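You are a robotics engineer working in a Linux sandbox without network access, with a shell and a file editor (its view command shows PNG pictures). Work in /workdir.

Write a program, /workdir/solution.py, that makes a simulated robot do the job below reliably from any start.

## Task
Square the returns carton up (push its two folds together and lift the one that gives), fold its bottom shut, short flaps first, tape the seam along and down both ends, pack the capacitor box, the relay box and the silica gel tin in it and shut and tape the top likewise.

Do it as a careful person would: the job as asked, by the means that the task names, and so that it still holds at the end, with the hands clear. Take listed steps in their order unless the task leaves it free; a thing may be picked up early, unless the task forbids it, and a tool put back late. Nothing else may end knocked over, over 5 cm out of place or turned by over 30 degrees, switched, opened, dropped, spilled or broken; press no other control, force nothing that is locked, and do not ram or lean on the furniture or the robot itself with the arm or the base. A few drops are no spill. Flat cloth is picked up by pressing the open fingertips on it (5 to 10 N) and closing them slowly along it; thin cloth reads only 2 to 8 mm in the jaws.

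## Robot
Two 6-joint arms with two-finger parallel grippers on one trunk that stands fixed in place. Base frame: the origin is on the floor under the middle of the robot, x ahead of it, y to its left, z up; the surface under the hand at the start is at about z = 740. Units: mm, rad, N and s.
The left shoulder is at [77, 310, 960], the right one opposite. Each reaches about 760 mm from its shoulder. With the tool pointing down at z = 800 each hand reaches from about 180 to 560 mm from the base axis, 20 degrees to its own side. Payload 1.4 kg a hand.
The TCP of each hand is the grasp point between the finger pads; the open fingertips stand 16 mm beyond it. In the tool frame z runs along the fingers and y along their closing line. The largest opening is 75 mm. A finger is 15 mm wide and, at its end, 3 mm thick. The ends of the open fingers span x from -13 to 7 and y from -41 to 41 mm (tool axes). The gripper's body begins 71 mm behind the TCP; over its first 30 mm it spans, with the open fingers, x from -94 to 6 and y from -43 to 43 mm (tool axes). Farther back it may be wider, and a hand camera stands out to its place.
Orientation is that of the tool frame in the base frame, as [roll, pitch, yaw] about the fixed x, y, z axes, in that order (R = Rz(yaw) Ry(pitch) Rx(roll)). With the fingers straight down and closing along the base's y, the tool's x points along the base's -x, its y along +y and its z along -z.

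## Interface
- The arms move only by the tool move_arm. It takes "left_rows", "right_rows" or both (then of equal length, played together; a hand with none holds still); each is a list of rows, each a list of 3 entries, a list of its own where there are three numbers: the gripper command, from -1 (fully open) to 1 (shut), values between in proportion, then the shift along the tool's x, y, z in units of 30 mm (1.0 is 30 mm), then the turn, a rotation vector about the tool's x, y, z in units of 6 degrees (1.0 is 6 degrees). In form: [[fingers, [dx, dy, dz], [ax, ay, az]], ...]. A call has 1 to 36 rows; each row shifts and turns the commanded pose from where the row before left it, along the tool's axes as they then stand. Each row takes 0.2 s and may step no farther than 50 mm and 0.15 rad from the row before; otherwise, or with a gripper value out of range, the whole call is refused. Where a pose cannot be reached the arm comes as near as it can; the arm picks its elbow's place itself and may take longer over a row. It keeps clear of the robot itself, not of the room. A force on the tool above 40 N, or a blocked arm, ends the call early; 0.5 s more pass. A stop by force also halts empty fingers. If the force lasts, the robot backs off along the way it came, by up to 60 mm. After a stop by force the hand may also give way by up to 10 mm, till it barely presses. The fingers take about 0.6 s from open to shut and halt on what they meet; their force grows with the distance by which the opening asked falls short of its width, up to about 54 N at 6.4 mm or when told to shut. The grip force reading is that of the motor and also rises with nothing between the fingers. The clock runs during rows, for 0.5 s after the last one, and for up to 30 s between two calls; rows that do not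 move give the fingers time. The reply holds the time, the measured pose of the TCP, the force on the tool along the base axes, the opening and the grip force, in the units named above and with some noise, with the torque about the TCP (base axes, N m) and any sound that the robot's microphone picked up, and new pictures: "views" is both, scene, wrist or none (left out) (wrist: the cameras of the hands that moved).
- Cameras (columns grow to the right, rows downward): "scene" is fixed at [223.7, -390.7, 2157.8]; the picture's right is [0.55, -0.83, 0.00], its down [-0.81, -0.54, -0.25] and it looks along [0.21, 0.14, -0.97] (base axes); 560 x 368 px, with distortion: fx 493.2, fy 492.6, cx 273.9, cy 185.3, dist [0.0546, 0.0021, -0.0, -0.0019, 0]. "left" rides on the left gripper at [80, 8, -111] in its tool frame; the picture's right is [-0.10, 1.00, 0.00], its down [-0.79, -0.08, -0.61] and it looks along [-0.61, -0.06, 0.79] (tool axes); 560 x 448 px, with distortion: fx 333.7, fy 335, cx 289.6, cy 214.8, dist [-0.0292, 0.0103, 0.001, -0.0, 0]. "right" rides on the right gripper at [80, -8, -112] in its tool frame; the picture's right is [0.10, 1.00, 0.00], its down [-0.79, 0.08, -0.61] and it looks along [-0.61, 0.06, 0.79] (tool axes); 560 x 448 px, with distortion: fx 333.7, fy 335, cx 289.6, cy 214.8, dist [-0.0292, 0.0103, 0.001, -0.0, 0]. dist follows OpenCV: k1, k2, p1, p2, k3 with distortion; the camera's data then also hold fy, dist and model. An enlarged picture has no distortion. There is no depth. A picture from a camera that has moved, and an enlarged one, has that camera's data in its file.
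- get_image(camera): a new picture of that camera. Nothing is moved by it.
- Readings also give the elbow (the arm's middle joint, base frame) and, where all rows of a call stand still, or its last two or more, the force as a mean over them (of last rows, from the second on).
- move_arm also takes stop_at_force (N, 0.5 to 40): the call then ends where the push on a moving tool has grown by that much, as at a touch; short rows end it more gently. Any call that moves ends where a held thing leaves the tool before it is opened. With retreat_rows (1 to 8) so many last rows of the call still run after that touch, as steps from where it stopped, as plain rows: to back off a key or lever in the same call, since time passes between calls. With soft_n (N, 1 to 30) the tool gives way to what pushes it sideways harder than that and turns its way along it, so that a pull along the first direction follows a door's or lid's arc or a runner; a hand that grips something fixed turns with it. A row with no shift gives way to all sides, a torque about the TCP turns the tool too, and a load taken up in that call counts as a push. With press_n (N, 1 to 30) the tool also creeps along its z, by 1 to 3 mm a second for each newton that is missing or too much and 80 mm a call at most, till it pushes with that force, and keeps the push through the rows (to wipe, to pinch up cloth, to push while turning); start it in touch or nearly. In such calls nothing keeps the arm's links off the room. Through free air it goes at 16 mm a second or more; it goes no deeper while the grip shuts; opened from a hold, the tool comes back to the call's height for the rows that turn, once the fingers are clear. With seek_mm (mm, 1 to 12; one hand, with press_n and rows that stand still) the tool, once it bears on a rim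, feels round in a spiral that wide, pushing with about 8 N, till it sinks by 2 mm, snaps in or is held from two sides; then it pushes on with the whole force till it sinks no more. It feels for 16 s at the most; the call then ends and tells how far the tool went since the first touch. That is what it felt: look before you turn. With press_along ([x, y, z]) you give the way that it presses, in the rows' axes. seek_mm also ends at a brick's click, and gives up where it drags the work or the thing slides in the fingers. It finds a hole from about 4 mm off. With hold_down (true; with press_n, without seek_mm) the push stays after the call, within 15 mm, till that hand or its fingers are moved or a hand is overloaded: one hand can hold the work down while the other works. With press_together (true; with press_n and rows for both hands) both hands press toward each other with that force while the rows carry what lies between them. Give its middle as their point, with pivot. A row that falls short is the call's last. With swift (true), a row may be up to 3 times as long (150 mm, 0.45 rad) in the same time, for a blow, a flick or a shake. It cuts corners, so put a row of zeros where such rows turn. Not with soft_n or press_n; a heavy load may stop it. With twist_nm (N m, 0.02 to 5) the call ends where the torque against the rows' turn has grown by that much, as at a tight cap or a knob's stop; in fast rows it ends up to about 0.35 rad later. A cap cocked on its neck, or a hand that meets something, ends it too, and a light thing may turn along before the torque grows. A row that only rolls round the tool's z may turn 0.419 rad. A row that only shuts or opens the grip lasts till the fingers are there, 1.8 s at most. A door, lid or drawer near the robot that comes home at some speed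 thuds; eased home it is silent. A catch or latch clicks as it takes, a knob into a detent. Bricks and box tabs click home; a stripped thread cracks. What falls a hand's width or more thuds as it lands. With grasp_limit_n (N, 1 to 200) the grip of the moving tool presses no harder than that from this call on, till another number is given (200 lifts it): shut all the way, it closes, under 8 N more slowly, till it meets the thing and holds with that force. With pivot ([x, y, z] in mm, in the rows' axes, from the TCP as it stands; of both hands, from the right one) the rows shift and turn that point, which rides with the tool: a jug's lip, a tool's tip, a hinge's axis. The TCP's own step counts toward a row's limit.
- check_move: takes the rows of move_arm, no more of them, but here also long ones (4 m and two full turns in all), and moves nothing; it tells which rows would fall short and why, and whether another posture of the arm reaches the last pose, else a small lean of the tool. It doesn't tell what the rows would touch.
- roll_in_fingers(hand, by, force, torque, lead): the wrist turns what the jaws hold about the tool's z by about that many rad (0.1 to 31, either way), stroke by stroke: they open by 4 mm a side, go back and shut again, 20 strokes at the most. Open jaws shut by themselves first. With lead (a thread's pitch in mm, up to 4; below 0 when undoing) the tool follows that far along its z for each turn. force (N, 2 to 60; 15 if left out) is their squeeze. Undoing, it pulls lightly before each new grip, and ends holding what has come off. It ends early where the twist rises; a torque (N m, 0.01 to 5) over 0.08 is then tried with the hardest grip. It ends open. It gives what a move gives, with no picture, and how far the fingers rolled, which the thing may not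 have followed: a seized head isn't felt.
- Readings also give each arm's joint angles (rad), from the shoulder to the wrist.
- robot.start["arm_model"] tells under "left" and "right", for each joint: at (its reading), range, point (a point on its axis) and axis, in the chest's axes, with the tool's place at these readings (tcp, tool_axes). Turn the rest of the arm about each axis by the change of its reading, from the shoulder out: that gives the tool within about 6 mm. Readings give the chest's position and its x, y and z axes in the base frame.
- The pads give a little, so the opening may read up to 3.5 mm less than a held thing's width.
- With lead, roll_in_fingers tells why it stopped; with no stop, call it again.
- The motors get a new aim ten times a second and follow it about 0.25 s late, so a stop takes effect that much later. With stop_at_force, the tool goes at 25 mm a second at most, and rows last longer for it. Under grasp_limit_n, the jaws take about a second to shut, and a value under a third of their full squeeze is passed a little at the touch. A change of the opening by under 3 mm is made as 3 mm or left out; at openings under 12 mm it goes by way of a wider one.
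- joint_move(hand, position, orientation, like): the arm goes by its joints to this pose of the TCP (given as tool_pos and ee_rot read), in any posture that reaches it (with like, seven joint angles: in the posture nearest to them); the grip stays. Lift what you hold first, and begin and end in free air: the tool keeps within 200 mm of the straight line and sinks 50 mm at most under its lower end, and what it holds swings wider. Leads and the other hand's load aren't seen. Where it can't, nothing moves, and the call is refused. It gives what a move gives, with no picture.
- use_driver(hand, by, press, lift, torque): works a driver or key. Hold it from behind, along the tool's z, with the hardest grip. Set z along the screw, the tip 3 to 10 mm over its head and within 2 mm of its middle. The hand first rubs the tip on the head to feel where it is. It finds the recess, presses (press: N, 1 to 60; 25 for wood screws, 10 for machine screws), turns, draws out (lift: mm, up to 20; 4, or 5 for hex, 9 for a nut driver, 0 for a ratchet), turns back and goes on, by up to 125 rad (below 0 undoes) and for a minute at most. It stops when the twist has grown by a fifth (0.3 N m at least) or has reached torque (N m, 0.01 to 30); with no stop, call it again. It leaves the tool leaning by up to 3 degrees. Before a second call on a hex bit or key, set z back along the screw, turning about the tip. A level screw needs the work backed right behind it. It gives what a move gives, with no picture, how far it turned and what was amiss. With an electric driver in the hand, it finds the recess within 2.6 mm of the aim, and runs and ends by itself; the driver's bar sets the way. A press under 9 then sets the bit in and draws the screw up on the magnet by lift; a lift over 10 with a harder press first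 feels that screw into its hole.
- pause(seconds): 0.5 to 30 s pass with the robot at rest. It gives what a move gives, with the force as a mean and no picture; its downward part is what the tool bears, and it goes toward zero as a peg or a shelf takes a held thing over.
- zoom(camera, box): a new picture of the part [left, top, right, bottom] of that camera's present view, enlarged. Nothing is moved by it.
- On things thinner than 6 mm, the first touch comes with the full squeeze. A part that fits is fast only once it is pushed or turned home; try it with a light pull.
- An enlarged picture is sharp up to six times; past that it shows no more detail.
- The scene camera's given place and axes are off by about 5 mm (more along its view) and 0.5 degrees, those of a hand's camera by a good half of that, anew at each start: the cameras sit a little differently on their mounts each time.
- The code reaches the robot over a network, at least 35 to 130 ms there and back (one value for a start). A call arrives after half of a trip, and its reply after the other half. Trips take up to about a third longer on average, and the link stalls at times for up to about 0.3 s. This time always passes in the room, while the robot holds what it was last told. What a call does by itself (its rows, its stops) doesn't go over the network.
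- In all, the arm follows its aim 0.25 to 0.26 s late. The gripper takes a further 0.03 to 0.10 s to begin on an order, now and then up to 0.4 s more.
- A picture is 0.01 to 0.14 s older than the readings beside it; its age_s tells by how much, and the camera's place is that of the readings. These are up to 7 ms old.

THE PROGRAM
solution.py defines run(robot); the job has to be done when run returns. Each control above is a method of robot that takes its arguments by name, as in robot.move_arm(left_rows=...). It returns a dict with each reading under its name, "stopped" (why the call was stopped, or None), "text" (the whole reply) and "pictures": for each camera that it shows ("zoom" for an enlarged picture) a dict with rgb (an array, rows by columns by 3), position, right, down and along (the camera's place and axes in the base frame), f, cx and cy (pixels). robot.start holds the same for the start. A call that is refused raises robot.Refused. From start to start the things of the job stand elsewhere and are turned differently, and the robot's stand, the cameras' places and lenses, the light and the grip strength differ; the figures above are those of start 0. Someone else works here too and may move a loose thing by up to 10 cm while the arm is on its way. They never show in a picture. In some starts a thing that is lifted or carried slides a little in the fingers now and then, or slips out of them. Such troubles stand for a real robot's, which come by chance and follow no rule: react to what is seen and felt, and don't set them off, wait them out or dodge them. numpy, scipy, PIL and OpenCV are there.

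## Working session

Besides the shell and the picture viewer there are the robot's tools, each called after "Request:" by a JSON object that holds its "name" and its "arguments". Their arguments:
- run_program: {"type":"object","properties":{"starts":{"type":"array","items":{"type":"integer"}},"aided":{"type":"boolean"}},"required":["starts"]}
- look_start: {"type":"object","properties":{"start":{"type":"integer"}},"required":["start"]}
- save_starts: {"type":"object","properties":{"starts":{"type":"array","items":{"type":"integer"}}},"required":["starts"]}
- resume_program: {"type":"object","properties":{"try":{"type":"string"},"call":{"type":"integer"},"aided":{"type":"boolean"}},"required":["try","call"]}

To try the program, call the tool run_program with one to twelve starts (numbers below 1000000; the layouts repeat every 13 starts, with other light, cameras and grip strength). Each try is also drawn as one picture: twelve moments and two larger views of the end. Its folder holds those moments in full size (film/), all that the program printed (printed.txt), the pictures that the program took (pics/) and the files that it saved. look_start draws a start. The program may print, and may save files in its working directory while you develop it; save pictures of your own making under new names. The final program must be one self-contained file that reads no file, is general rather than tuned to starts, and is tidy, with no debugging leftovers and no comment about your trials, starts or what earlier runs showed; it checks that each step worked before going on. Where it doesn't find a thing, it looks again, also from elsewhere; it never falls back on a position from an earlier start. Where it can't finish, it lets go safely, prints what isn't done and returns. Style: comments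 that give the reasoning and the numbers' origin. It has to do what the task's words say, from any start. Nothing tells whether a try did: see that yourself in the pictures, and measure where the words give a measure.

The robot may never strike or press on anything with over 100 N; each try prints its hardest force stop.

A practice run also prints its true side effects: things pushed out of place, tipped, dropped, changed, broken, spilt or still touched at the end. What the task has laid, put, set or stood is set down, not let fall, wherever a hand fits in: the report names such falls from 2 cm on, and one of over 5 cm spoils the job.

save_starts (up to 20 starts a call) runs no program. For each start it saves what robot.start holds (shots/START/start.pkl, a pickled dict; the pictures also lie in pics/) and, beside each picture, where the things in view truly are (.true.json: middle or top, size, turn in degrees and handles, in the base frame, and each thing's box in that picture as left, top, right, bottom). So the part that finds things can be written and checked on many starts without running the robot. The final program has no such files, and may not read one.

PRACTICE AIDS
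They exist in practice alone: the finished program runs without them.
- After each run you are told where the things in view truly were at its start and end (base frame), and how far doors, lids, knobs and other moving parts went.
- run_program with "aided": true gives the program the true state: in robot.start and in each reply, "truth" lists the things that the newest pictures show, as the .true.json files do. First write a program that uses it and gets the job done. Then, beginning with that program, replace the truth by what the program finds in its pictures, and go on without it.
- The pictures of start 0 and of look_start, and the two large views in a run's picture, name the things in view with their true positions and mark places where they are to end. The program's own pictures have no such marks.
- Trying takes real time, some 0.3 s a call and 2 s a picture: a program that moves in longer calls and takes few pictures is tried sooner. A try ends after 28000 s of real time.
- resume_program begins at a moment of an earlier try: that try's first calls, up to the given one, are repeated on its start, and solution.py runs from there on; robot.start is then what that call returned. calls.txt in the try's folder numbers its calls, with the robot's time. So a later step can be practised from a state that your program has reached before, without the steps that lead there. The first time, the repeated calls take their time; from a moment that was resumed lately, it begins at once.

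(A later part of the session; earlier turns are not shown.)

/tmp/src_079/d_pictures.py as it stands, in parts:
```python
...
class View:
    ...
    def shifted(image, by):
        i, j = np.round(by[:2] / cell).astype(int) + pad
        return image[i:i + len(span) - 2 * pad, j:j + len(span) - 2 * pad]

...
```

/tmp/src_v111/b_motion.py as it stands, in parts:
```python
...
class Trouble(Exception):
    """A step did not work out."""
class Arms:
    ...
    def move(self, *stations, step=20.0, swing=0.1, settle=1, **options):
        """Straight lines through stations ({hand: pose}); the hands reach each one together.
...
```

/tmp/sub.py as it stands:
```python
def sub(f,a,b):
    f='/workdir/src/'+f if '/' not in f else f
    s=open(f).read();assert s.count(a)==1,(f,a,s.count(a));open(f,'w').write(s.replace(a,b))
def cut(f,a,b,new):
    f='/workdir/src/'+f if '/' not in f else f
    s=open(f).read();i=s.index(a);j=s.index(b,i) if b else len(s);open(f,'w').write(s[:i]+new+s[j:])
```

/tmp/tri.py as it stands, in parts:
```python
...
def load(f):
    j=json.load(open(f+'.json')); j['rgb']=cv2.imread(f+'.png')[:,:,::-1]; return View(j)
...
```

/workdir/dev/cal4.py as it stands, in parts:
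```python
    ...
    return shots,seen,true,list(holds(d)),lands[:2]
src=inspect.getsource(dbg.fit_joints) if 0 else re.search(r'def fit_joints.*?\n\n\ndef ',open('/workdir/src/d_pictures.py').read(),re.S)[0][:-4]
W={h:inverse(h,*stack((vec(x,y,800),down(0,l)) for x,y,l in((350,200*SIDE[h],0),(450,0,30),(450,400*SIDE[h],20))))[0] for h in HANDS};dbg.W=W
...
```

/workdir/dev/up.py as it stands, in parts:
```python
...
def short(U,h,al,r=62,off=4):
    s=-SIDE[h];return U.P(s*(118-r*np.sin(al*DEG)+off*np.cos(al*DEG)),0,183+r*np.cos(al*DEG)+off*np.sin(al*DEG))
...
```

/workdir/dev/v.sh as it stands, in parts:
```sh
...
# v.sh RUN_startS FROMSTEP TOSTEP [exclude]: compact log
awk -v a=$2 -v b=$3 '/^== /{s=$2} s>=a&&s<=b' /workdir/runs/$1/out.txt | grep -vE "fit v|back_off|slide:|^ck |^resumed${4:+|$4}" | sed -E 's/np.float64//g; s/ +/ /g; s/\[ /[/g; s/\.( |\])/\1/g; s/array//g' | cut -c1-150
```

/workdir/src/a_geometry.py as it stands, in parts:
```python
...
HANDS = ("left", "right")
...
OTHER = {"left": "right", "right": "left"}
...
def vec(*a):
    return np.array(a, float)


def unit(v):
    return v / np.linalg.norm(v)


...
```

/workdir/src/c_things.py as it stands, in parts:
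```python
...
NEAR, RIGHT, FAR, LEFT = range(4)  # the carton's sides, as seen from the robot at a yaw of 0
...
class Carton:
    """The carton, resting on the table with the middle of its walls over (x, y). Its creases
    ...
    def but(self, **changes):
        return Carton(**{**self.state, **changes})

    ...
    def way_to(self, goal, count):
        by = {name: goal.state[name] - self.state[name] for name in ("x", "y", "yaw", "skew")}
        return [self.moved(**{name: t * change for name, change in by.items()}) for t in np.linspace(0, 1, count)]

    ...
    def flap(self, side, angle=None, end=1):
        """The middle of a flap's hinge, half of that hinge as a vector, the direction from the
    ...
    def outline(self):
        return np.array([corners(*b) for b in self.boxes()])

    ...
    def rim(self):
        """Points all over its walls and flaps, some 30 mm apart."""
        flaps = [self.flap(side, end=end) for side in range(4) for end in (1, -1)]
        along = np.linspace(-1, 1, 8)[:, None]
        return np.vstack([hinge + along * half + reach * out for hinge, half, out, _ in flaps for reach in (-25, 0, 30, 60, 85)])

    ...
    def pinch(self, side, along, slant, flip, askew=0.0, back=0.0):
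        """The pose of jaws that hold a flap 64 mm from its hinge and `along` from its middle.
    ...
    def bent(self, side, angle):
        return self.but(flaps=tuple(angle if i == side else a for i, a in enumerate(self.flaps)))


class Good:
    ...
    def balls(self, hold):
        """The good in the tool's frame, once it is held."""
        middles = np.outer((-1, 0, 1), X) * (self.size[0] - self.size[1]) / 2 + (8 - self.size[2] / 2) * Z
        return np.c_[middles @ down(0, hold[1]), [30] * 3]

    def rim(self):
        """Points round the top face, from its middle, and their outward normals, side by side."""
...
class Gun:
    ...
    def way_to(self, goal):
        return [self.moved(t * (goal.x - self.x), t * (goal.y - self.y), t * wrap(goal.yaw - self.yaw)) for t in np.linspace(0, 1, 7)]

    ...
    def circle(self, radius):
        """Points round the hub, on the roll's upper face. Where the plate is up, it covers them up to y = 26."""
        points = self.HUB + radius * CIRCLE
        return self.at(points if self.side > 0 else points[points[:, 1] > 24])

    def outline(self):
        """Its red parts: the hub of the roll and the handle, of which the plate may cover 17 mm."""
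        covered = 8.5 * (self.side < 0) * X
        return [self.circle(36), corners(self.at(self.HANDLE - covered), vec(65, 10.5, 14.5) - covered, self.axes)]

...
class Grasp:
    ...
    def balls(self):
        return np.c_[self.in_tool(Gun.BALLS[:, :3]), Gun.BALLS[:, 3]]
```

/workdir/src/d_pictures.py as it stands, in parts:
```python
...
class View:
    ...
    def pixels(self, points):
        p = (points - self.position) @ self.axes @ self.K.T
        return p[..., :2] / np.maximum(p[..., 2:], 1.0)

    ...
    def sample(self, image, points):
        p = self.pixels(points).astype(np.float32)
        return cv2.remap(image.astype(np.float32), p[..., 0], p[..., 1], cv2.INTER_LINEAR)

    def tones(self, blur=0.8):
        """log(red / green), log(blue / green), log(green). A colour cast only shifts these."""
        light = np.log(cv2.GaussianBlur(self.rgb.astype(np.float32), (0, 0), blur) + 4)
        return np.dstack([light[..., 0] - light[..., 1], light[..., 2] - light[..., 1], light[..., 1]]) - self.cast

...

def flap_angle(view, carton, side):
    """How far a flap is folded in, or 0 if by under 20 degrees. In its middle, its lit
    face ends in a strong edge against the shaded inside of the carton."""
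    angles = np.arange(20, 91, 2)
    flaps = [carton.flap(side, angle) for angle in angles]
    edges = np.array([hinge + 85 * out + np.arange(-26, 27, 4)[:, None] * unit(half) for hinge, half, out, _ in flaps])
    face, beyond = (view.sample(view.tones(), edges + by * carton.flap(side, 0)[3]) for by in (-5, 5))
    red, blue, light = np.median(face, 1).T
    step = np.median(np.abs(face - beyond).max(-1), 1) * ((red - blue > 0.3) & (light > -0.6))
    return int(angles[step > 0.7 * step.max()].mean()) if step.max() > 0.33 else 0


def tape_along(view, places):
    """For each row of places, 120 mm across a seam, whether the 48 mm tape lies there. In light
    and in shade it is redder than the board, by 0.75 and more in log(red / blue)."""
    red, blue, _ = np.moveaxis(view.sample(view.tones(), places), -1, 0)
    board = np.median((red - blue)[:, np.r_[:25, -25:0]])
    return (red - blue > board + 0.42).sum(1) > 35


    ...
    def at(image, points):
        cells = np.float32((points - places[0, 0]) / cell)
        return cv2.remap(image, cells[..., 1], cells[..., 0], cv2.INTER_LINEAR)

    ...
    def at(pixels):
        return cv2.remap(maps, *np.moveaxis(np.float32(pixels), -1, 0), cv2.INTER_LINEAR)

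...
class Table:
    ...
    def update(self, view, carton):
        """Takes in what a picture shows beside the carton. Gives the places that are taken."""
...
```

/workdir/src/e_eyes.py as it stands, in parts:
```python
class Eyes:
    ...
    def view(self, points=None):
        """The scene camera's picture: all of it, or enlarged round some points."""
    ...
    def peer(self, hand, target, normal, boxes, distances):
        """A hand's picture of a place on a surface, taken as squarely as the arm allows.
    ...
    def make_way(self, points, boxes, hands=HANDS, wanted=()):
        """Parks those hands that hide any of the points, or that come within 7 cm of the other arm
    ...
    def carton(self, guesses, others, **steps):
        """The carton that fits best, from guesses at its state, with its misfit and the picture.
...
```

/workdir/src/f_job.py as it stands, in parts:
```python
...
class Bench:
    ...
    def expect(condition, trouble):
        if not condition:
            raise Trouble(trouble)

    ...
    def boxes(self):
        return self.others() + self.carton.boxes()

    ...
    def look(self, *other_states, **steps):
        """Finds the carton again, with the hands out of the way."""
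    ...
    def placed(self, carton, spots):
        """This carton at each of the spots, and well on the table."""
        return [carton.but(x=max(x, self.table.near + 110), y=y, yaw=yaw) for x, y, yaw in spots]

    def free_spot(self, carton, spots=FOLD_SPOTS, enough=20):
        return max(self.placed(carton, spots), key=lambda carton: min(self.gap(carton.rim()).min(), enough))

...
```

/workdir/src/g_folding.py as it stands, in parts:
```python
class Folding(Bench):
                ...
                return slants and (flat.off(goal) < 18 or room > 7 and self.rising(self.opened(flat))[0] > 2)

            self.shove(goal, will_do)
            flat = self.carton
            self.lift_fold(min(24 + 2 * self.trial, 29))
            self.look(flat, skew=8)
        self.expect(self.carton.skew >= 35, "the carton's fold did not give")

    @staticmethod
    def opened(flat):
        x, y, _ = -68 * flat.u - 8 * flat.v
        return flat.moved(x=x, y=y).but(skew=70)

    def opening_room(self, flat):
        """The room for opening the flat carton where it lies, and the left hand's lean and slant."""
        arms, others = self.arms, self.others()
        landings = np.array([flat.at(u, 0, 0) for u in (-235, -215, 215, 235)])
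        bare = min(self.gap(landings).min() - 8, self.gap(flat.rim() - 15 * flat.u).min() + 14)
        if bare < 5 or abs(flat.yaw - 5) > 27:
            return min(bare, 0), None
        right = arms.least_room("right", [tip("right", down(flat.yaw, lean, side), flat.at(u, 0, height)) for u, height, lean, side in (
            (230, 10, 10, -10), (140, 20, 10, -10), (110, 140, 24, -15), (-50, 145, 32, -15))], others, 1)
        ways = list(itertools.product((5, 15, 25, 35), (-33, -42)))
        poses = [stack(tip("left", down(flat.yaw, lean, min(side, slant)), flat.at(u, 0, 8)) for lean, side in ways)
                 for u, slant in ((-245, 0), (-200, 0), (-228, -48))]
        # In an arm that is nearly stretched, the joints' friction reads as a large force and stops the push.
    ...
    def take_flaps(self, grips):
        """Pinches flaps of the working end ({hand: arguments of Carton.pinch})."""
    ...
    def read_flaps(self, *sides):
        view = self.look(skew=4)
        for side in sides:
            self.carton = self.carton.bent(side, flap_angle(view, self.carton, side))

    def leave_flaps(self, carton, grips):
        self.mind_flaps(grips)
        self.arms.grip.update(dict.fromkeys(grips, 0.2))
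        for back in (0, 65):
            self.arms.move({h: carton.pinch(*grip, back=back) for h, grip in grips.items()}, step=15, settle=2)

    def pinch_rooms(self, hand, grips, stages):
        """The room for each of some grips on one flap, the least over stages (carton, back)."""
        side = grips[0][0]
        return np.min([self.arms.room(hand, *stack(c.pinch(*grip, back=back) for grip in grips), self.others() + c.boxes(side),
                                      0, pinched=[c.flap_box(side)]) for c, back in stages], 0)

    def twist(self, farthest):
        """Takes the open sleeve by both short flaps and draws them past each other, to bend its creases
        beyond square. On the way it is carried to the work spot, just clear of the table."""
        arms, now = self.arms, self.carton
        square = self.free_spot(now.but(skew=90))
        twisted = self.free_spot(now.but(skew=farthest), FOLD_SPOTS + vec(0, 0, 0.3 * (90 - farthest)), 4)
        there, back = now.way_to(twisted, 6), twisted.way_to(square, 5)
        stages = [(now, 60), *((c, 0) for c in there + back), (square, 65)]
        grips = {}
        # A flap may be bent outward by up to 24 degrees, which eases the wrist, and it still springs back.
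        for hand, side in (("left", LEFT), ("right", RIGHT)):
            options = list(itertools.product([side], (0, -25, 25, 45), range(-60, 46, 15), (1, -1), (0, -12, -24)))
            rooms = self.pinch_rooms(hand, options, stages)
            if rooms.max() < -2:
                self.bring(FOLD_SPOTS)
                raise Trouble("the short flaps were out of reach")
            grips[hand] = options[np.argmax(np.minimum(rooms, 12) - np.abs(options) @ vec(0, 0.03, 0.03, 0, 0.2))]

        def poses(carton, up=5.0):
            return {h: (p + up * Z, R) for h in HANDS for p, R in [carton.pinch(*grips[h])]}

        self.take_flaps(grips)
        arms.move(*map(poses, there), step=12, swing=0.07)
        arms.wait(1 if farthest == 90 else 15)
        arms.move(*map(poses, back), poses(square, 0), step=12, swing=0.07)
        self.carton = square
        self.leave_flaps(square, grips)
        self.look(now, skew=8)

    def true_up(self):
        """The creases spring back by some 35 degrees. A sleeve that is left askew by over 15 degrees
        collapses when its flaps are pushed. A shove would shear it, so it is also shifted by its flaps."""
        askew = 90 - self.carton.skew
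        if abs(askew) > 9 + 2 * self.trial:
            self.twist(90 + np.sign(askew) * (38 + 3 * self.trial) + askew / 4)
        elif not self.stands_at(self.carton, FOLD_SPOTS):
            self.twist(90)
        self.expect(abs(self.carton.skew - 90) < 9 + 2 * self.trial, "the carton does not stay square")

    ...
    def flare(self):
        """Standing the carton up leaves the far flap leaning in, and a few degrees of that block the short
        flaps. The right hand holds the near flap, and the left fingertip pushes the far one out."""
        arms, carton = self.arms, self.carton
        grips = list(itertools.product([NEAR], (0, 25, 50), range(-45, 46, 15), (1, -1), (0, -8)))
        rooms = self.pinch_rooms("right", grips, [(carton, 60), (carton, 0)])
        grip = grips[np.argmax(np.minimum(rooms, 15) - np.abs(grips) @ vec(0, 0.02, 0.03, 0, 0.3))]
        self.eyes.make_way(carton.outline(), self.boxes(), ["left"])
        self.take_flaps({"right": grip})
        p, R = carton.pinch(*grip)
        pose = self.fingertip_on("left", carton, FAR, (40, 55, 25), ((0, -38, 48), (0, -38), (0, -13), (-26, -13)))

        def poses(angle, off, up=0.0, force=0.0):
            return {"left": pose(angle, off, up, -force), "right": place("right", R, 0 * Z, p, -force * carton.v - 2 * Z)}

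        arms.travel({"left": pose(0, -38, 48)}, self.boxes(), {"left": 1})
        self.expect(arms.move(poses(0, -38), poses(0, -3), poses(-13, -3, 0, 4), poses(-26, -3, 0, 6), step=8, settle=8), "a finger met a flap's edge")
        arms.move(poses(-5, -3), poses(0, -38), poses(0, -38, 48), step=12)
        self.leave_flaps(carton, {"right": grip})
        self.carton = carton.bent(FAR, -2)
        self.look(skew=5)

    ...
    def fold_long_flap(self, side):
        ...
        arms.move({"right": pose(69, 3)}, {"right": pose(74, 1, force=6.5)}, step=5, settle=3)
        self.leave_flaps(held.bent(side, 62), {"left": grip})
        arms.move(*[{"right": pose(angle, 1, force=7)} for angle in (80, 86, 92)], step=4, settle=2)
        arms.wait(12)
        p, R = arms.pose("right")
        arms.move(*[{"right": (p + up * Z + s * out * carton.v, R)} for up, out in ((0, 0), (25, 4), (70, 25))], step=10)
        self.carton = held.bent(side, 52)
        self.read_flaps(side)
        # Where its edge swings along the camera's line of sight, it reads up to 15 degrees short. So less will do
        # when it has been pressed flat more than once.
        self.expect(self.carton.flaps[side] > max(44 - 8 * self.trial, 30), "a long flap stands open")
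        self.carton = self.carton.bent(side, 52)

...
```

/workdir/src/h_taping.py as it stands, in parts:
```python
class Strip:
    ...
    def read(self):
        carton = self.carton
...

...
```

```bash
cd /workdir && sed -n '1,75p' src/e_eyes.py; for s in 157 524; do grep -B4 -A1 -m2 "meet the other arm" runs/124_start$s/out.txt | cut -c1-260; done
```

```text
class Eyes:
    """Takes pictures and finds the things in them."""

    def __init__(self, arms):
        self.arms = arms
        self.scene = View(arms.robot.start["pictures"]["scene"])
        self.cast = vec(0, 0, 0)
        self.shift = vec(0, 0, 0)  # from where the scene camera sees things to where the hands find them

    def view(self, points=None):
        """The scene camera's picture: all of it, or enlarged round some points."""
        robot = self.arms.robot
        if points is None:
            picture = robot.get_image(camera="scene")["pictures"]["scene"]
        else:
            p = self.scene.pixels(points.reshape(-1, 3) - self.shift)
            low = np.clip(p.min(0), 0, self.scene.size - 50)
            high = np.clip(p.max(0), low + 50, self.scene.size)
            picture = robot.zoom(camera="scene", box=[int(n) for n in (*low, *high)])["pictures"]["zoom"]
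        view = View(picture, self.cast)
        view.position += self.shift
        return self.without_arms(view, 8)

    def without_arms(self, view, margin):
        for hand in HANDS:
            centres, radii = self.arms.balls(hand, inverse(hand, *self.arms.pose(hand))[0])
            view.hidden |= view.drawn([], (centres, radii + margin)) > 0
        return view

    def around(self, centre, radius):
        return self.view(corners(centre, vec(radius, radius, 10), np.eye(3)))

    def about(self, carton, margin, others=()):
        """The carton with a margin round it. Left out are its contents, other things such as
        the gun's roll, and what is too dark to show a colour."""
        view = self.view(carton.outline() + corners(0, vec(margin, margin, 0), np.eye(3))[:, None, None])
        view.hidden |= view.drawn([corners(*b) for b in others]) > view.drawn(carton.outline())
        view.hidden |= (view.tones()[..., 2] < -1.6) & ~board_mask(view)
        if carton.under == SHUT:
            view.hidden |= view.drawn([corners(carton.middle - 15 * Z, vec(105, 70, 18), carton.frame)]) > 0
        return view

    def from_hand(self, hand):
        arms = self.arms
        view = View(arms.robot.get_image(camera=hand)["pictures"][hand]).carried(arms.as_read(hand), arms.pose(hand))
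        view.hidden[320:] = True  # the gripper's rail
        return self.without_arms(view, 3)

    def peer(self, hand, target, normal, boxes, distances):
        """A hand's picture of a place on a surface, taken as squarely as the arm allows.
        The place comes to lie in the clear part of the picture, just beyond the fingertips."""
        arms = self.arms
        heading, lean, side, distance = vec(*itertools.product(range(-120, 121, 15), range(-15, 76, 15), (0, -20, 20), distances)).T
        R = down(heading, lean, side)
        p = target - distance[:, None] * (R @ vec(-0.3, 0, 1))
        eye = p + R @ CAMERA - target
        room = arms.room(hand, p, R, boxes, -1, arms.balls(OTHER[hand]))
        effort = np.abs(inverse(hand, p, R)[0] - arms.joints(hand)).max(-1)
        best = np.argmax(np.minimum(4 * room, 60) + 70 * (eye @ normal) / np.linalg.norm(eye, axis=1) - 3 * effort - distance / 15)
        arms.travel({hand: (p[best], R[best])}, boxes, {hand: -1})
        return self.from_hand(hand)

    def sight(self, balls, points):
        """For each point, by how much the scene camera's line of sight to it clears the balls."""
        rays = points - self.scene.position
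        rays /= np.linalg.norm(rays, axis=-1, keepdims=True)
        centres = balls[0] - self.scene.position
        aside = np.sqrt(np.maximum((centres ** 2).sum(-1)[..., None] - (centres @ rays.T) ** 2, 0))
        return (aside - balls[1][:, None]).min(-2)

    def make_way(self, points, boxes, hands=HANDS, wanted=()):
        """Parks those hands that hide any of the points, or that come within 7 cm of the other arm
        in the poses where that is wanted next, as near by as will do."""
   T  KBF=5 [ 348 -187  876] y7 t90 mid=[ 435. -179.] LW=88
== 4 fold the bottom's short flaps call=137 t=273 real=415 cpu=42
   grip take_flaps {'right': (0, 0, -15, 1, -8)}
WARN arms -9
   | right hand out of reach, approached as far as the arm can: row 32 (row 32: the arm would meet the other arm; short by 2.0 mm and 0.052 rad)
Trying to fold the bottom's short flaps: an arm was stopped on its way.
--
      match_gun G(387,-557,y-14) 1 0.06
      gun G(387,-557,y-14) 1
   grip take_flaps {'right': (0, 0, -15, 1, -8)}
WARN arms -15
   | right hand out of reach, approached as far as the arm can: row 33 (row 33: the arm would meet the other arm; short by 9.0 mm and 0.052 rad)
Trying to fold the bottom's short flaps: an arm was stopped on its way.
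  fold_short_flaps:318 t=992 | l [ 418 -217  823] e=[ 3 -9  8] F=[ 0 -2  2] | r [ 409 -323  819] e=[0 5 4] F=[0 1 2]
   T  KBF=90 cap[ 383 -232  768]y-91t4 [ 498 -264  792] y0 t90 mid=[ 411. -265.] FBF=90 FTF=-8 LBF=90 LTF=109 LW=90 rel[ 453 -228  765]y-89t0 RBF=90 RTF=118 sil[ 398 -339  771]y10t0
  fold_short_flaps:320 t=1015 | l [ 414 -194  894] e=[-1 -1 -1] F=[ 2 -4  0] | r [ 408 -341  896] e=[-1  2  0] F=[ 0 -1 -1]
   T  KBF=90 cap[ 383 -232  768]y-91t4 [ 498 -264  792] y0 t90 mid=[ 411. -265.] FBF=90 FTF=-8 LBF=90 LTF=66 LW=90 rel[ 453 -228  765]y-89t0 RBF=90 RTF=71 sil[ 398 -339  771]y10t0
   | right hand out of reach, approached as far as the arm can: row 11 (row 11: the arm would meet the other arm; short by 13.0 mm and 0.017 rad)
Trying to fold the top's short flaps: an arm was stopped on its way.
--
  fold_short_flaps:318 t=1050 | l [ 416 -216  821] e=[ 3 -7  6] F=[ 1 -2  2] | r [ 411 -326  818] e=[0 5 3] F=[0 1 3]
   T  KBF=90 cap[ 383 -232  768]y-91t4 [ 498 -264  792] y0 t90 mid=[ 411. -265.] FBF=90 FTF=-8 LBF=90 LTF=111 LW=90 rel[ 453 -228  765]y-89t0 RBF=90 RTF=120 sil[ 398 -339  771]y10t0
  fold_short_flaps:320 t=1073 | l [ 413 -196  895] e=[0 0 0] F=[ 1 -1  0] | r [ 411 -343  895] e=[0 2 0] F=[ 0  0 -2]
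   T  KBF=90 cap[ 383 -232  768]y-91t4 [ 498 -264  792] y0 t90 mid=[ 411. -265.] FBF=90 FTF=-8 LBF=90 LTF=67 LW=90 rel[ 453 -228  765]y-89t0 RBF=90 RTF=72 sil[ 398 -339  771]y10t0
   | right hand out of reach, approached as far as the arm can: row 11 (row 11: the arm would meet the other arm; short by 14.0 mm and 0.035 rad)
Trying to fold the top's short flaps: an arm was stopped on its way.
```

```bash
cd /workdir && sed -n '75,112p' src/e_eyes.py; for s in 157 524; do echo "== $s"; grep -n -B6 -A1 -m1 "meet the other arm" runs/124_start$s/out.txt | cut -c1-60 | head -3 >/dev/null; done; sed -n 1,400p src/a_geometry.py | awk '/^def hand_balls/,/^def box\(/' | head -75; tail -3 runs/124_start157/calls.txt | cut -c1-200; grep -n "WARN arms" dev/dbg.py | cut -c1-250
```

```text
        in the poses where that is wanted next, as near by as will do."""
        arms, goals, points = self.arms, {}, points.reshape(-1, 3)

        def bother(hand, q):
            balls, other = arms.balls(hand, q), OTHER[hand]
            gaps = [ball_gap(balls, arms.balls(other, inverse(other, *pose)[0], -1)) for pose in wanted]
            return 30 * (self.sight(balls, points) < 25).mean(-1) + sum(np.maximum(70 - gap, 0) for gap in gaps)

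        for hand in hands:
            if bother(hand, arms.joints(hand)):
                parks = [(shoulder(hand) + turn(Z, bearing * DEG) @ vec(out, 0, up), down(bearing, lean))
                         for bearing in SIDE[hand] * vec(-15, 0, 20, 40, 60, 75)
                         for out, up, lean in ((260, 40, 0), (330, 90, 25))]
                p, R = stack(parks)
                q = inverse(hand, p, R)[0]
                cramped = arms.room(hand, p, R, boxes) < 10
                goal = parks[np.argmin(1000 * cramped + bother(hand, q) + np.abs(q - arms.joints(hand)).max(-1))]
                if np.linalg.norm(goal[0] - arms.command[hand][0]) > 1:
                    goals[hand] = goal
        if goals:
            arms.travel(goals, boxes)

    def shots(self, hand, flat, boxes):
        """Six pictures of the flat carton by one hand, in postures as unlike as can be, each with the pose as read."""
        arms, shots = self.arms, []
        self.make_way(flat.outline() + 150 * Z, boxes, [OTHER[hand]])
        heading, lean, side, distance = vec(*itertools.product(range(-120, 121, 20), range(-15, 76, 15), range(-40, 41, 20), (190, 280))).T
        R = down(heading, lean, side)
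        p = flat.at(-60 * SIDE[hand], 0, 0) - distance[:, None] * (R @ vec(-0.35, 0, 1))
        usable = (arms.room(hand, p, R, boxes, -1, arms.balls(OTHER[hand])) > 14) & ((R @ vec(-0.7, 0, 0.7))[:, 2] < -0.45)
        if usable.sum() < 6:
            raise Trouble("the %s hand cannot get a look at the carton" % hand)
        q = inverse(hand, p[usable], R[usable])[0]
        postures = [q[np.abs(q - q.mean(0)).sum(1).argmax()]]
        while len(postures) < 6:
            postures.append(q[np.linalg.norm(q[:, None] - postures, axis=-1).min(1).argmax()])
        while postures:
            posture = postures.pop(np.abs(postures - arms.joints(hand)).max(1).argmin())
== 157
== 524
def hand_balls(hand, grip):
    finger = FINGER_BALLS + vec(0, 18.75 * (1 - grip), 0, 0)
    return np.vstack([finger, finger * vec(1, -1, 1, 1), BODY_BALLS, [*CAMERA + 8 * SIDE[hand] * Y, 22]])


def arm_balls(hand, q, tool_balls):
    """Centres (..., n, 3) and radii of the balls that stand for an arm with its hand."""
    p, R, joints, axes = forward(hand, q)
    tool = p[..., None, :] + tool_balls[:, :3] @ np.swapaxes(R, -1, -2)
    links = [joints[a] + (joints[b] - joints[a]) * t for a, b, t, _ in LINK_BALLS]
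    motor = [joints[4] + axes[4] * out for out in (35, 62)]  # the wrist's yaw motor stands out by 90 mm
    radii = np.r_[tool_balls[:, 3], [r for *_, r in LINK_BALLS], 33, 33]
    return np.concatenate([tool, np.stack(links + motor, -2)], -2), radii


def box(centre, size, R=np.eye(3)):
218 465.6 s joint_move
219 472.4 s move_arm
220 472.6 s check_move
17:    if ball_gap(*B).min()<3:print('WARN arms',round(ball_gap(*B).min()))
```

```bash
cd /workdir && export OMP_NUM_THREADS=1 && cat > /tmp/t4.py <<'E'
import sys; sys.path.insert(0,'/workdir/dev')
from dbg import *
import pickle,time,glob
for d in ['124_start563','124_start511','124_start524','119_start160']:
    job,n,k,_=pickle.load(open(f'/workdir/runs/{d}/ck_3.pkl','rb'))
    JOINT_ERRORS.update(job.JE);now=job.carton;askew=90-now.skew;farthest=90+38+askew/4
    square = job.free_spot(now.but(skew=90))
    twisted = job.free_spot(now.but(skew=farthest), FOLD_SPOTS + vec(0, 0, 0.3 * (90 - farthest)), 4)
    D=lambda c:(round(c.x),round(c.y),round(c.yaw),round(c.skew))
    print(d,D(now),D(twisted),D(square),'tall',[np.round(b[0][:2]).tolist()+np.round(b[1][:2]).tolist() for b in job.table.tall],'near',job.table.near,np.round(np.degrees(JOINT_ERRORS['left'])))
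    there, back = now.way_to(twisted, 6), twisted.way_to(square, 5)
    stages = [(now, 60), *((c, 0) for c in there + back), (square, 65)]
    for hand, side in (("left", LEFT), ("right", RIGHT)):
        options = list(itertools.product([side], (0, -25, 25, 45), range(-60, 46, 15), (1, -1), (0, -12, -24)))
        R=np.array([job.pinch_rooms(hand,options,[s]) for s in stages]);b=R.min(0).argmax()
        print('  ',hand,options[b],np.round(R[:,b]).astype(int),'best each',np.round(R.max(1)).astype(int))
    print('   gaps',[round(job.gap(c.rim()).min()) for c in job.placed(now.but(skew=90),FOLD_SPOTS)])
E
python3 /tmp/t4.py 2>&1 | sed 's/np.float64//g'; sed -n '/^class Carton/,/^class Gun/p' src/c_things.py | sed -n '1,200p' | awk '/def pinch/,/def way_to/' | head -30
```

```text
124_start563 (415, -237, -3, 71) (420, -265, -14, 133) (424, -255, 0, 90) tall [[750.0, -352.0, 224.0, 66.0]] near 232.0 [ 1.  0.  0.  2. -1. -0.]
   left (3, -25, -60, -1, -24) [42  8  8  7  7  5 -4 -4  4  6  7  7 32] best each [51 27 27 27 24 13 -4 -4 10 18 24 27 36]
   right (1, 0, 30, 1, -12) [57 35 35 35 36 36 31 31 36 36 35 35 43] best each [64 43 43 42 41 39 35 35 37 39 40 42 65]
   gaps [-50, -43, -39, -34, -26, -23, -17, -13, -8, 4, 8, 14, 18, 23, 30, 34]
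124_start511 (410, -221, -2, 64) (424, -255, -14, 134) (430, -240, 1, 90) tall [[750.0, -296.0, 264.0, 66.0]] near 228.0 [ 1.  0.  0.  2. -1. -1.]
   left (3, -25, -45, -1, -24) [31 13 12 12 11 11 -3 -3  7 11 11 12 18] best each [51 29 28 27 27 15 -3 -3 12 21 27 27 38]
   right (1, 0, 30, 1, -12) [59 35 35 35 36 36 30 30 36 36 35 35 44] best each [69 43 43 42 42 40 35 35 38 39 40 42 65]
   gaps [-14, -14, -13, -12, -9, -3, 2, 7, 13, 18, 23, 27, 32, 37, 42, 48]
124_start524 (406, -230, -3, 67) (426, -250, -13, 134) (428, -245, 1, 90) tall [[750.0, -274.0, 278.0, 66.0]] near 224.0 [ 1.  0.  0.  2. -1. -1.]
   left (3, -25, -60, -1, -24) [42  8  8  7  7  5 -1 -1  4  6  7  7 35] best each [51 27 27 27 27 16 -1 -1 13 21 27 27 37]
   right (1, 0, 30, 1, -12) [58 35 35 35 36 36 31 31 36 36 35 35 45] best each [67 43 43 42 42 40 35 35 38 39 40 42 65]
   gaps [-14, -14, -13, -11, -10, -9, -4, 2, 7, 12, 18, 23, 28, 33, 38, 44]
119_start160 (414, -237, -6, 70) (428, -245, -12, 133) (428, -245, 1, 90) tall [[750.0, -344.0, 220.0, 66.0]] near 220.0 [ 1.  0.  0.  2. -0. -1.]
   left (3, -25, -60, -1, -24) [42  8  8  7  7  5  1  1  4  6  7  7 35] best each [51 27 27 27 26 16  1  1 13 22 27 27 37]
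   right (1, 0, 30, 1, -12) [57 35 35 35 36 36 31 31 36 36 35 35 43] best each [65 43 43 42 41 38 34 34 37 38 40 41 65]
   gaps [-14, -14, -14, -11, -7, -6, -4, -1, 5, 10, 15, 21, 26, 32, 37, 43]
    def pinch(self, side, along, slant, flip, askew=0.0, back=0.0):
        """The pose of jaws that hold a flap 64 mm from its hinge and `along` from its middle.
        The fingers point at the hinge, turned by `slant` within the flap's plane and by `askew`
        out of it. `back` draws them off the flap: over its free edge, or over its side if they lie along it."""
        hinge, half, out, _ = self.flap(side)
        aim, normal = self.flap(side, self.flaps[side] + askew)[2:]
        sideways = unit(half) * np.sin(slant * DEG)
        z = sideways - aim * np.cos(slant * DEG)
        away = out - 0.6 * sideways if abs(slant) < 70 else -z
        return hinge + 64 * out + along * unit(half) + back * away, frame_of(flip * normal, z)

    def bent(self, side, angle):
        return self.but(flaps=tuple(angle if i == side else a for i, a in enumerate(self.flaps)))


class Good:
    """One of the things to be packed, by the middle of its top face and its yaw."""
    SIZES = {"capacitor box": vec(110, 54, 42), "relay box": vec(100, 48, 36), "silica gel tin": vec(52, 52, 47)}

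    def __init__(self, name, top, yaw):
        self.name, self.top, self.yaw, self.size = name, top, yaw, self.SIZES[name]
        self.round = self.size[0] == self.size[1]

    def moved(self, x=0.0, y=0.0, yaw=0.0):
        return Good(self.name, self.top + vec(x, y, 0), self.yaw + yaw)

    def boxes(self):
        return [box(self.top - Z * self.size[2] / 2, self.size, turn(Z, self.yaw * DEG))]

    def pose(self, hold, up=0.0):
```

```bash
cd /workdir && for s in 559 557 520; do echo "== $s"; grep -B7 -m1 "Trying" runs/124_start$s/out.txt | grep -E "fit|folded| T " | sed 's/np.float64//g' | cut -c1-170;  grep folded runs/124_start$s/out.txt | tr -d '\n' | sed 's/ *folded//g'; echo; done
```

```text
== 559
   T  KBF=51 KTF=4 [ 370 -200  876] y7 t90 mid=[ 457. -192.] FBF=90 LBF=90 LW=88 RBF=90
   T  KBF=51 [ 367 -200  876] y7 t90 mid=[ 454. -192.] FBF=53 LBF=89 LW=88 RBF=89
   fit v025_fit C(457,-193,y7,p90,s88) 0.023
   T  KBF=51 [ 367 -200  876] y7 t90 mid=[ 454. -192.] FBF=53 LBF=89 LW=88 RBF=89
      folded 0 0
 3 76 1 70 2 51 0 0 0 0 0 0 0 0 0 0 0 0 0 0
== 557
   T  KBF=53 KTF=9 [ 394 -199  876] y10 t90 mid=[ 480. -184.] FBF=90 LBF=90 LW=90 RBF=90
   T  KBF=53 KTF=5 [ 396 -198  876] y11 t90 mid=[ 482. -182.] FBF=53 LBF=88 LW=89 RBF=88
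   fit v025_fit C(473,-194,y5,p90,s89) 0.051
   T  KBF=53 [ 396 -198  876] y11 t90 mid=[ 482. -182.] FBF=53 LBF=88 LW=89 RBF=88
      folded 0 0
 3 75 1 46 2 52 0 0 0 62 3 71 1 49 2 52 0 75
== 520
   T  KBF=90 cap[ 392 -157  768]y96t0 [ 513 -175  792] y8 t90 mid=[ 427. -190.] FBF=90 FTF=-10 LBF=90 LTF=68 LW=88 rel[ 462 -149  765]y96t4 RBF=90 RTF=70 sil[ 426 -243  7
   fit v053_fit C(429,-194,y7,p90,s93) 0.122
   T  KBF=90 cap[ 392 -157  768]y96t0 [ 513 -175  792] y8 t90 mid=[ 427. -190.] FBF=90 FTF=-10 LTF=68 LW=88 rel[ 462 -149  765]y96t4 RBF=90 RTF=70 sil[ 426 -243  771]y-14
      folded 3 67
      folded 1 45
 3 74 1 69 2 53 0 84 3 67 1 45 3 68 1 47 2 52 0 77
```

```bash
cd /workdir && export OMP_NUM_THREADS=1 && cat > /tmp/t5.py <<'E'
import sys; sys.path.insert(0,'/workdir/dev')
from dbg import *
import pickle
ims=[]
for d,f,c,side in [('559','v025',Carton(457,-193,7).but(pitch=90,skew=88),0),('557','v025',Carton(473,-194,5).but(pitch=90,skew=89),0),('520','v053',Carton(429,-194,7).but(pitch=90,skew=93,under=SHUT),1),('563','v017',None,None)]:
    v=pickle.load(open(f'/workdir/runs/124_start{d}/{f}_fit.pkl','rb'));im=cv2.imread(f'/workdir/runs/124_start{d}/{f}_fit.jpg')
    if c:
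        for a,col in((20,(0,0,255)),(52 if side==0 else 70,(0,255,0)),(90,(255,0,255))):
            h,half,out,_=c.flap(side,a)
            for t in np.arange(-26,27,8):cv2.circle(im,np.int32(v.pixels(h+85*out+t*unit(half))).tolist(),1,col,-1)
    ims.append(cv2.resize(im,(560,368)))
cv2.imwrite('/tmp/a.png',np.vstack([np.hstack(ims[:2]),np.hstack(ims[2:])]))
E
python3 /tmp/t5.py
```

```text
(no output)
```

View /tmp/a.png

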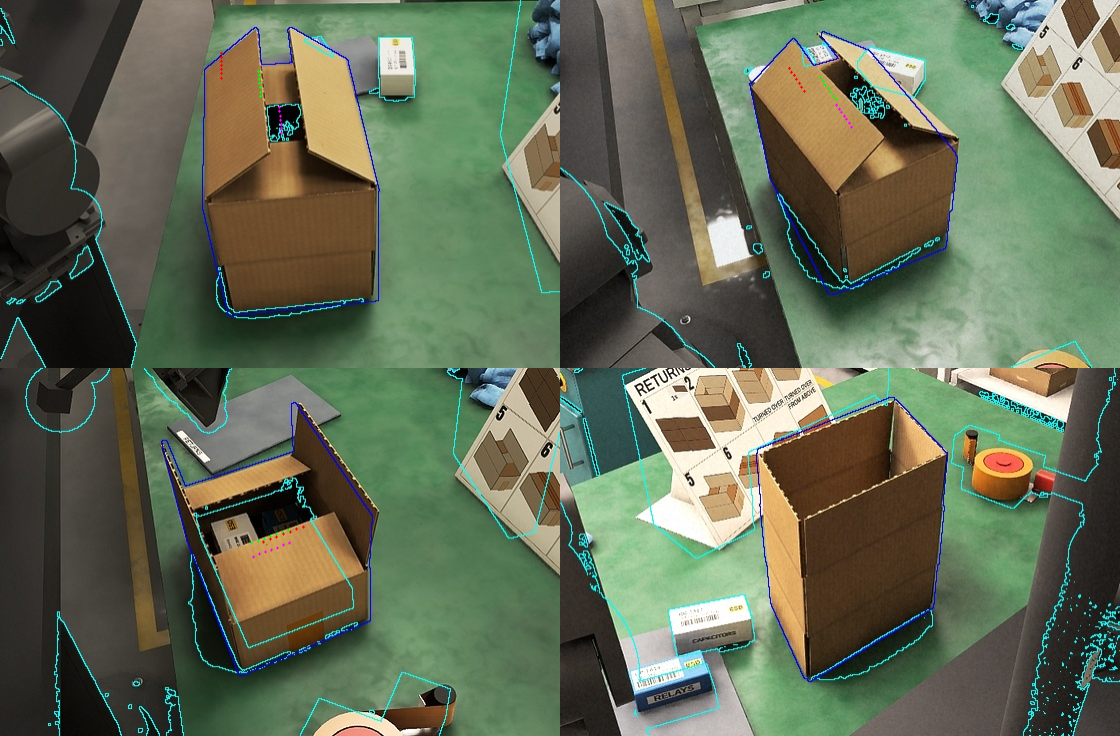

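```bash
cd /workdir && export OMP_NUM_THREADS=1 && python3 - <<'E'
import sys; sys.path.insert(0,'dev')
from sub import *
cut('d_pictures.py','def flap_angle(','def tape_along(','''def flap_angle(view, carton, side):
    """How far a flap is folded in, or 0 if by under 20 degrees. Where it is seen against the carton's
    middle, its lit face ends in a strong edge against the shaded inside."""
    angles = np.arange(20, 91, 2)
    hinge, half, _, inward = carton.flap(side, 0)
    along, sight = unit(half), view.position - hinge
    outs = [carton.flap(side, angle)[2] for angle in angles]
    shifts = [np.clip(85 * out[2] * (sight @ along) / sight[2], -85, 85) for out in outs]
    edges = np.array([hinge + 85 * out + (shift + np.arange(-26, 27, 4))[:, None] * along for out, shift in zip(outs, shifts)])
    face, beyond = (view.sample(view.tones(), edges + by * inward) for by in (-5, 5))
    red, blue, light = np.median(face, 1).T
    step = np.median(np.abs(face - beyond).max(-1), 1) * ((red - blue > 0.3) & (light > -0.6))
    angle = int(angles[step > 0.7 * step.max()].mean()) if step.max() > 0.33 else 0
    # A flap that faces the camera swings along the line of sight, so that it looks the same over some 50 degrees.
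    facing = abs(angle - np.degrees(np.arctan2(sight[2], -sight @ inward))) < 12
    return max(angle, carton.flaps[side]) if facing else angle


''')
sub('g_folding.py','''        # Where its edge swings along the camera's line of sight, it reads up to 15 degrees short. So less will do
        # when it has been pressed flat more than once.
        self.expect(self.carton.flaps[side] > max(44 - 8 * self.trial, 30), "a long flap stands open")
''','''        self.expect(self.carton.flaps[side] > 44 - 3 * self.trial, "a long flap stands open")
''')
cut('e_eyes.py','    def sight(self','    def make_way(','''    @staticmethod
    def hidden_share(balls, points, eye):
        """The share of the points whose line of sight from an eye comes within 25 mm of the balls."""
        rays = points - eye
        rays /= np.linalg.norm(rays, axis=-1, keepdims=True)
        centres = balls[0] - eye
        aside = np.sqrt(np.maximum((centres ** 2).sum(-1)[..., None] - (centres @ rays.T) ** 2, 0))
        return ((aside - balls[1][:, None]).min(-2) < 25).mean(-1)

''')
sub('e_eyes.py','''        """Parks those hands that hide any of the points, or that come within 7 cm of the other arm
        in the poses where that is wanted next, as near by as will do."""''','''        """Parks those hands that hide any of the points, that are over them, or that come within 7 cm of
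        the other arm in the poses where that is wanted next, as near by as will do."""''')
sub('e_eyes.py','''            return 30 * (self.sight(balls, points) < 25).mean(-1) + sum(np.maximum(70 - gap, 0) for gap in gaps)''',
'''            hides, over = (self.hidden_share(balls, points, eye) for eye in (self.scene.position, points.mean(0) + 1200 * Z))
            return 30 * hides + 10 * over + sum(np.maximum(70 - gap, 0) for gap in gaps)''')
sub('g_folding.py','''        self.eyes.make_way(carton.outline(), self.boxes(), ["left"])
        self.take_flaps({"right": grip})''','''        self.eyes.make_way(carton.outline(), self.boxes(), ["left"], [carton.pinch(*grip, back=60)])
        self.take_flaps({"right": grip})''')
E
grep -n "sight(" src/*.py dev/har.py dev/dbg.py | cut -c1-150
cat > /tmp/t3.py <<'E'
import sys; sys.path.insert(0,'/workdir/dev')
from dbg import *
import pickle,glob,re,os
for d in sorted(glob.glob('/workdir/runs/119_start*')+glob.glob('/workdir/runs/124_start*')):
    L=open(d+'/out.txt').read().split('\n');last=None;o=[];top=False
    for l in L:
        if l.startswith('== 9'):top=True
        m=re.match(r'\s+fit (v\d+_fit) C\((-?\d+),(-?\d+),y(-?\d+),p(-?\d+),s(\d+)\)',l)
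        if m:last=m
        m=re.match(r'\s+folded ([0123]) (\d+)',l)
        if m and last and len(o)<9:
            v=pickle.load(open(d+'/'+last.group(1)+'.pkl','rb'));x,y,yaw,pi,s=map(float,last.groups()[1:]);side=int(m.group(1))
            c=Carton(x,y,yaw).but(pitch=90,skew=s,under=SHUT if top else OPEN).bent(side,75 if side%2 else 52)
            o.append(f'{side}:{m.group(2)}>{flap_angle(v,c,side):.0f}')
            if side==3:o.append(f'({flap_angle(v,c.bent(0,0),0):.0f},{flap_angle(v,c.bent(2,0),2):.0f})') if not top else 0
    print(d[-3:],*o)
E
python3 /tmp/t3.py 2>&1 | grep -v folded
```

```text
157 3:72>0 (0,0) 1:73>0 2:52>52 0:37>52 0:41>52 0:38>0 0:38>52 0:39>52
160 3:81>81 (0,0) 1:79>79 2:55>53 0:71>71 3:71>71 1:72>72 2:52>52 0:65>63
161 3:76>76 (0,0) 1:75>75 2:51>51 0:60>61 3:76>76 1:70>69 2:51>51 0:62>60
162 3:61>75 (0,0) 1:74>74 2:53>53 0:59>59 3:64>75 1:69>68 2:53>52 0:62>60
163 3:74>75 (0,0) 1:74>74 2:52>52 0:68>67 3:78>79 1:70>70 2:52>52 0:66>66
164 3:61>75 (0,0) 1:78>78 2:52>52 0:57>57 3:63>75 1:72>72 2:52>51 0:56>56
165 3:77>77 (0,0) 1:76>76 2:53>53 0:60>61 3:78>78 1:72>72 2:52>51 0:63>62
166 3:82>82 (0,0) 1:77>76 2:52>53 0:63>64 3:73>68 1:64>65 2:52>51 0:60>59
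167 3:80>79 (0,0) 1:77>77 2:52>52 0:59>59 3:78>78 1:71>71 2:51>51 0:64>64
168 3:72>72 (0,0) 1:80>79 2:52>52 0:72>72 3:66>65 1:78>79 2:51>51 0:68>68
169 3:82>82 (0,0) 1:79>80 2:53>52 0:67>64 3:70>73 1:80>79 2:51>52 0:62>60
171 3:78>78 (0,0) 1:76>76 2:52>52 0:57>58 3:76>76 1:61>61 2:52>52 0:56>57
157
507 3:79>79 (0,0) 1:52>75 2:52>53 0:64>60 3:72>72 1:55>75 2:51>52 0:61>63
511
513 3:57>75 (0,0) 1:74>74 2:52>52 0:58>57 3:60>75 1:69>69 2:52>52 0:55>56
520 3:74>74 (0,0) 1:69>69 2:53>52 0:84>72 3:67>68 1:45>75 3:68>68 1:47>75
524 3:73>73 (0,0) 1:48>75 2:53>55 0:60>55
557 3:75>75 (0,0) 1:46>75 2:52>52 0:0>0 0:62>61 3:71>70 1:49>75 2:52>52
558 3:51>75 (0,0) 1:77>77 2:52>52 0:77>73 3:48>75 1:71>71 2:52>52 0:75>70
559 3:76>76 (0,0) 1:70>70 2:51>54 0:0>58 0:0>57 0:0>57 0:0>57 0:0>57
563
```

```bash
cd /workdir && export OMP_NUM_THREADS=1 && python3 - <<'E'
import sys; sys.path.insert(0,'dev')
from sub import *
cut('d_pictures.py','def flap_angle(','def tape_along(','''def flap_angle(view, carton, side):
    """How far a flap is folded in, or 0 if by under 20 degrees. In its middle, or where it is seen
    against the carton's middle, its lit face ends in a strong edge against the shaded inside."""
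    angles = np.arange(20, 91, 2)
    hinge, half, _, inward = carton.flap(side, 0)
    along, sight = unit(half), view.position - hinge
    shifts = np.clip(vec(0, 25, 50) * (sight @ along) / sight[2], -85, 85)
    places = hinge + (shifts[:, None] + np.arange(-26, 27, 4))[..., None] * along
    edges = np.array([places + 85 * carton.flap(side, angle)[2] for angle in angles])
    face, beyond = (view.sample(view.tones(), edges + by * inward) for by in (-5, 5))
    red, blue, light = np.moveaxis(np.median(face, -2), -1, 0)
    step = (np.median(np.abs(face - beyond).max(-1), -1) * ((red - blue > 0.3) & (light > -0.6))).max(-1)
    angle = int(angles[step > 0.7 * step.max()].mean()) if step.max() > 0.33 else 0
    # A flap that faces the camera swings along the line of sight, so that it looks the same over some 50 degrees.
    facing = abs(angle - np.degrees(np.arctan2(sight[2], -sight @ inward))) < 12
    return max(angle, carton.flaps[side]) if facing else angle


''')
sub('g_folding.py','''        view = self.look(skew=4)
        for side in sides:
            self.carton = self.carton.bent(side, flap_angle(view, self.carton, side))
''','''        """A flap that the scene camera does not see folded is also looked at from above, by the right hand."""
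        views, carton = [self.look(skew=4)], self.carton
        if min(flap_angle(views[0], carton, side) for side in sides) < 45:
            boxes = self.boxes() + carton.but(flaps=OPEN).boxes()
            self.eyes.make_way(carton.outline(), boxes, ["left"])
            views.append(self.eyes.peer("right", carton.at(0, 0, carton.top() + 20), Z, boxes, (120, 160, 200)))
        for side in sides:
            self.carton = self.carton.bent(side, max(flap_angle(view, carton, side) for view in views))
''')
cut('g_folding.py','    def twist(self','        def poses(carton, up=5.0):','''    def best_pinch(self, hand, side, stages):
        """The room of the best grip on a flap, and that grip. The flap may be bent outward
        by up to 24 degrees, which eases the wrist, and it still springs back."""
        grips = list(itertools.product([side], (0, -25, 25, 45), range(-60, 46, 15), (1, -1), (0, -12, -24)))
        rooms = self.pinch_rooms(hand, grips, stages)
        best = np.argmax(np.minimum(4 * rooms, np.minimum(rooms, 12)) - np.abs(grips) @ vec(0, 0.03, 0.03, 0, 0.2))
        return rooms[best], grips[best]

    def shift_sleeve(self):
        """One hand takes the open sleeve to the work spot by a long flap. A shove would shear it."""
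        now = self.carton
        way = now.way_to(self.free_spot(now), 6)
        stages = [(now, 60), *((c, 0) for c in way), (way[-1], 65)]
        _, grip, hand = max((*self.best_pinch(hand, side, stages), hand) for hand in HANDS for side in (NEAR, FAR))
        poses = [c.pinch(*grip) for c in (*way, way[-1])]
        self.eyes.make_way(np.array([c.outline() for c in way]), self.boxes(), [OTHER[hand]], poses[::3])
        self.take_flaps({hand: grip})
        self.arms.move(*[{hand: (p + 4 * Z, R)} for p, R in poses], {hand: poses[-1]}, step=12, swing=0.07)
        self.carton = way[-1]
        self.leave_flaps(way[-1], {hand: grip})
        self.look(now, skew=8)

    def twist(self, farthest):
        """Takes the open sleeve by both short flaps and draws them past each other, to bend its creases
        beyond square. On the way it is carried to the work spot, just clear of the table.
        The whole sleeve turns against the twist by as much as the wrists need."""
        arms, now = self.arms, self.carton
        square = self.free_spot(now.but(skew=90))

        def plan(share):
            twisted = self.free_spot(now.but(skew=farthest), FOLD_SPOTS + vec(0, 0, share * (90 - farthest)), 4)
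            there, back = now.way_to(twisted, 6), twisted.way_to(square, 5)
            stages = [(now, 60), *((c, 0) for c in there + back), (square, 65)]
            rooms, grips = zip(*(self.best_pinch(hand, side, stages) for hand, side in zip(HANDS, (LEFT, RIGHT))))
            return min(*rooms, 2), dict(zip(HANDS, grips)), there, back

        room, grips, there, back = max(map(plan, (0.3, 0.45, 0.6)), key=lambda plan: plan[0])
        if room < -2 - self.trial:
            self.shift_sleeve()
            raise Trouble("the short flaps were out of reach")

''')
sub('g_folding.py','''collapses when its flaps are pushed. A shove would shear it, so it is also shifted by its flaps."""''','''collapses when its flaps are pushed. One that is square enough is only shifted."""''')
E
grep -n "^HANDS" src/a_geometry.py; python3 /tmp/t3.py 2>&1 | grep -v folded | grep -E "^(157|5)"; dev/wrap.sh "last=3"; G="Trying|GAVE|FAILED|DONE|grip|look" dev/mocks.sh 124 3 563 511
```

```text
17:HANDS = ("left", "right")
--- 563
   grip take_flaps {'left': (3, 0, -60, -1, -24), 'right': (1, 0, 15, 1, 0)}
  look t=241 C(424,-255,y-0,p90,s90)
WARN reach left 0.01 [-59.2  54.9  37.1  52.5  55.9 -76.5]   after   take_flaps:133 t=2
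WARN reach left 0.01 [-59.2  54.9  37.1  52.5  55.9 -76.5]   after   twist:206 t=232 | 
--- 511
   grip take_flaps {'left': (3, 0, -60, -1, -24), 'right': (1, 0, 15, 1, 0)}
  look t=233 C(430,-240,y1,p90,s90)
```

```bash
cd /workdir && export OMP_NUM_THREADS=1 && python3 /tmp/t3.py 2>&1 | tail -12; sed -n '/def twist/,/def true_up/p' src/g_folding.py | tail -22
```

```text
                                    ~~~~~~~~~~^^^^^^^^^^
  File "/workdir/src/d_pictures.py", line 178, in flap_angle
    face, beyond = (view.sample(view.tones(), edges + by * inward) for by in (-5, 5))
    ^^^^^^^^^^^^
  File "/workdir/src/d_pictures.py", line 178, in <genexpr>
    face, beyond = (view.sample(view.tones(), edges + by * inward) for by in (-5, 5))
                    ~~~~~~~~~~~^^^^^^^^^^^^^^^^^^^^^^^^^^^^^^^^^^^
  File "/workdir/src/d_pictures.py", line 39, in sample
    return cv2.remap(image.astype(np.float32), p[..., 0], p[..., 1], cv2.INTER_LINEAR)
           ~~~~~~~~~^^^^^^^^^^^^^^^^^^^^^^^^^^^^^^^^^^^^^^^^^^^^^^^^^^^^^^^^^^^^^^^^^^
cv2.error: OpenCV(4.12.0) /io/opencv/modules/imgproc/src/imgwarp.cpp:1821: error: (-215:Assertion failed) ((map1.type() == CV_32FC2 || map1.type() == CV_16SC2) && map2.empty()) || (map1.type() == CV_32FC1 && map2.type() == CV_32FC1) in function 'remap'

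            there, back = now.way_to(twisted, 6), twisted.way_to(square, 5)
            stages = [(now, 60), *((c, 0) for c in there + back), (square, 65)]
            rooms, grips = zip(*(self.best_pinch(hand, side, stages) for hand, side in zip(HANDS, (LEFT, RIGHT))))
            return min(*rooms, 2), dict(zip(HANDS, grips)), there, back

        room, grips, there, back = max(map(plan, (0.3, 0.45, 0.6)), key=lambda plan: plan[0])
        if room < -2 - self.trial:
            self.shift_sleeve()
            raise Trouble("the short flaps were out of reach")

        def poses(carton, up=5.0):
            return {h: (p + up * Z, R) for h in HANDS for p, R in [carton.pinch(*grips[h])]}

        self.take_flaps(grips)
        arms.move(*map(poses, there), step=12, swing=0.07)
        arms.wait(1 if farthest == 90 else 15)
        arms.move(*map(poses, back), poses(square, 0), step=12, swing=0.07)
        self.carton = square
        self.leave_flaps(square, grips)
        self.look(now, skew=8)

    def true_up(self):
```

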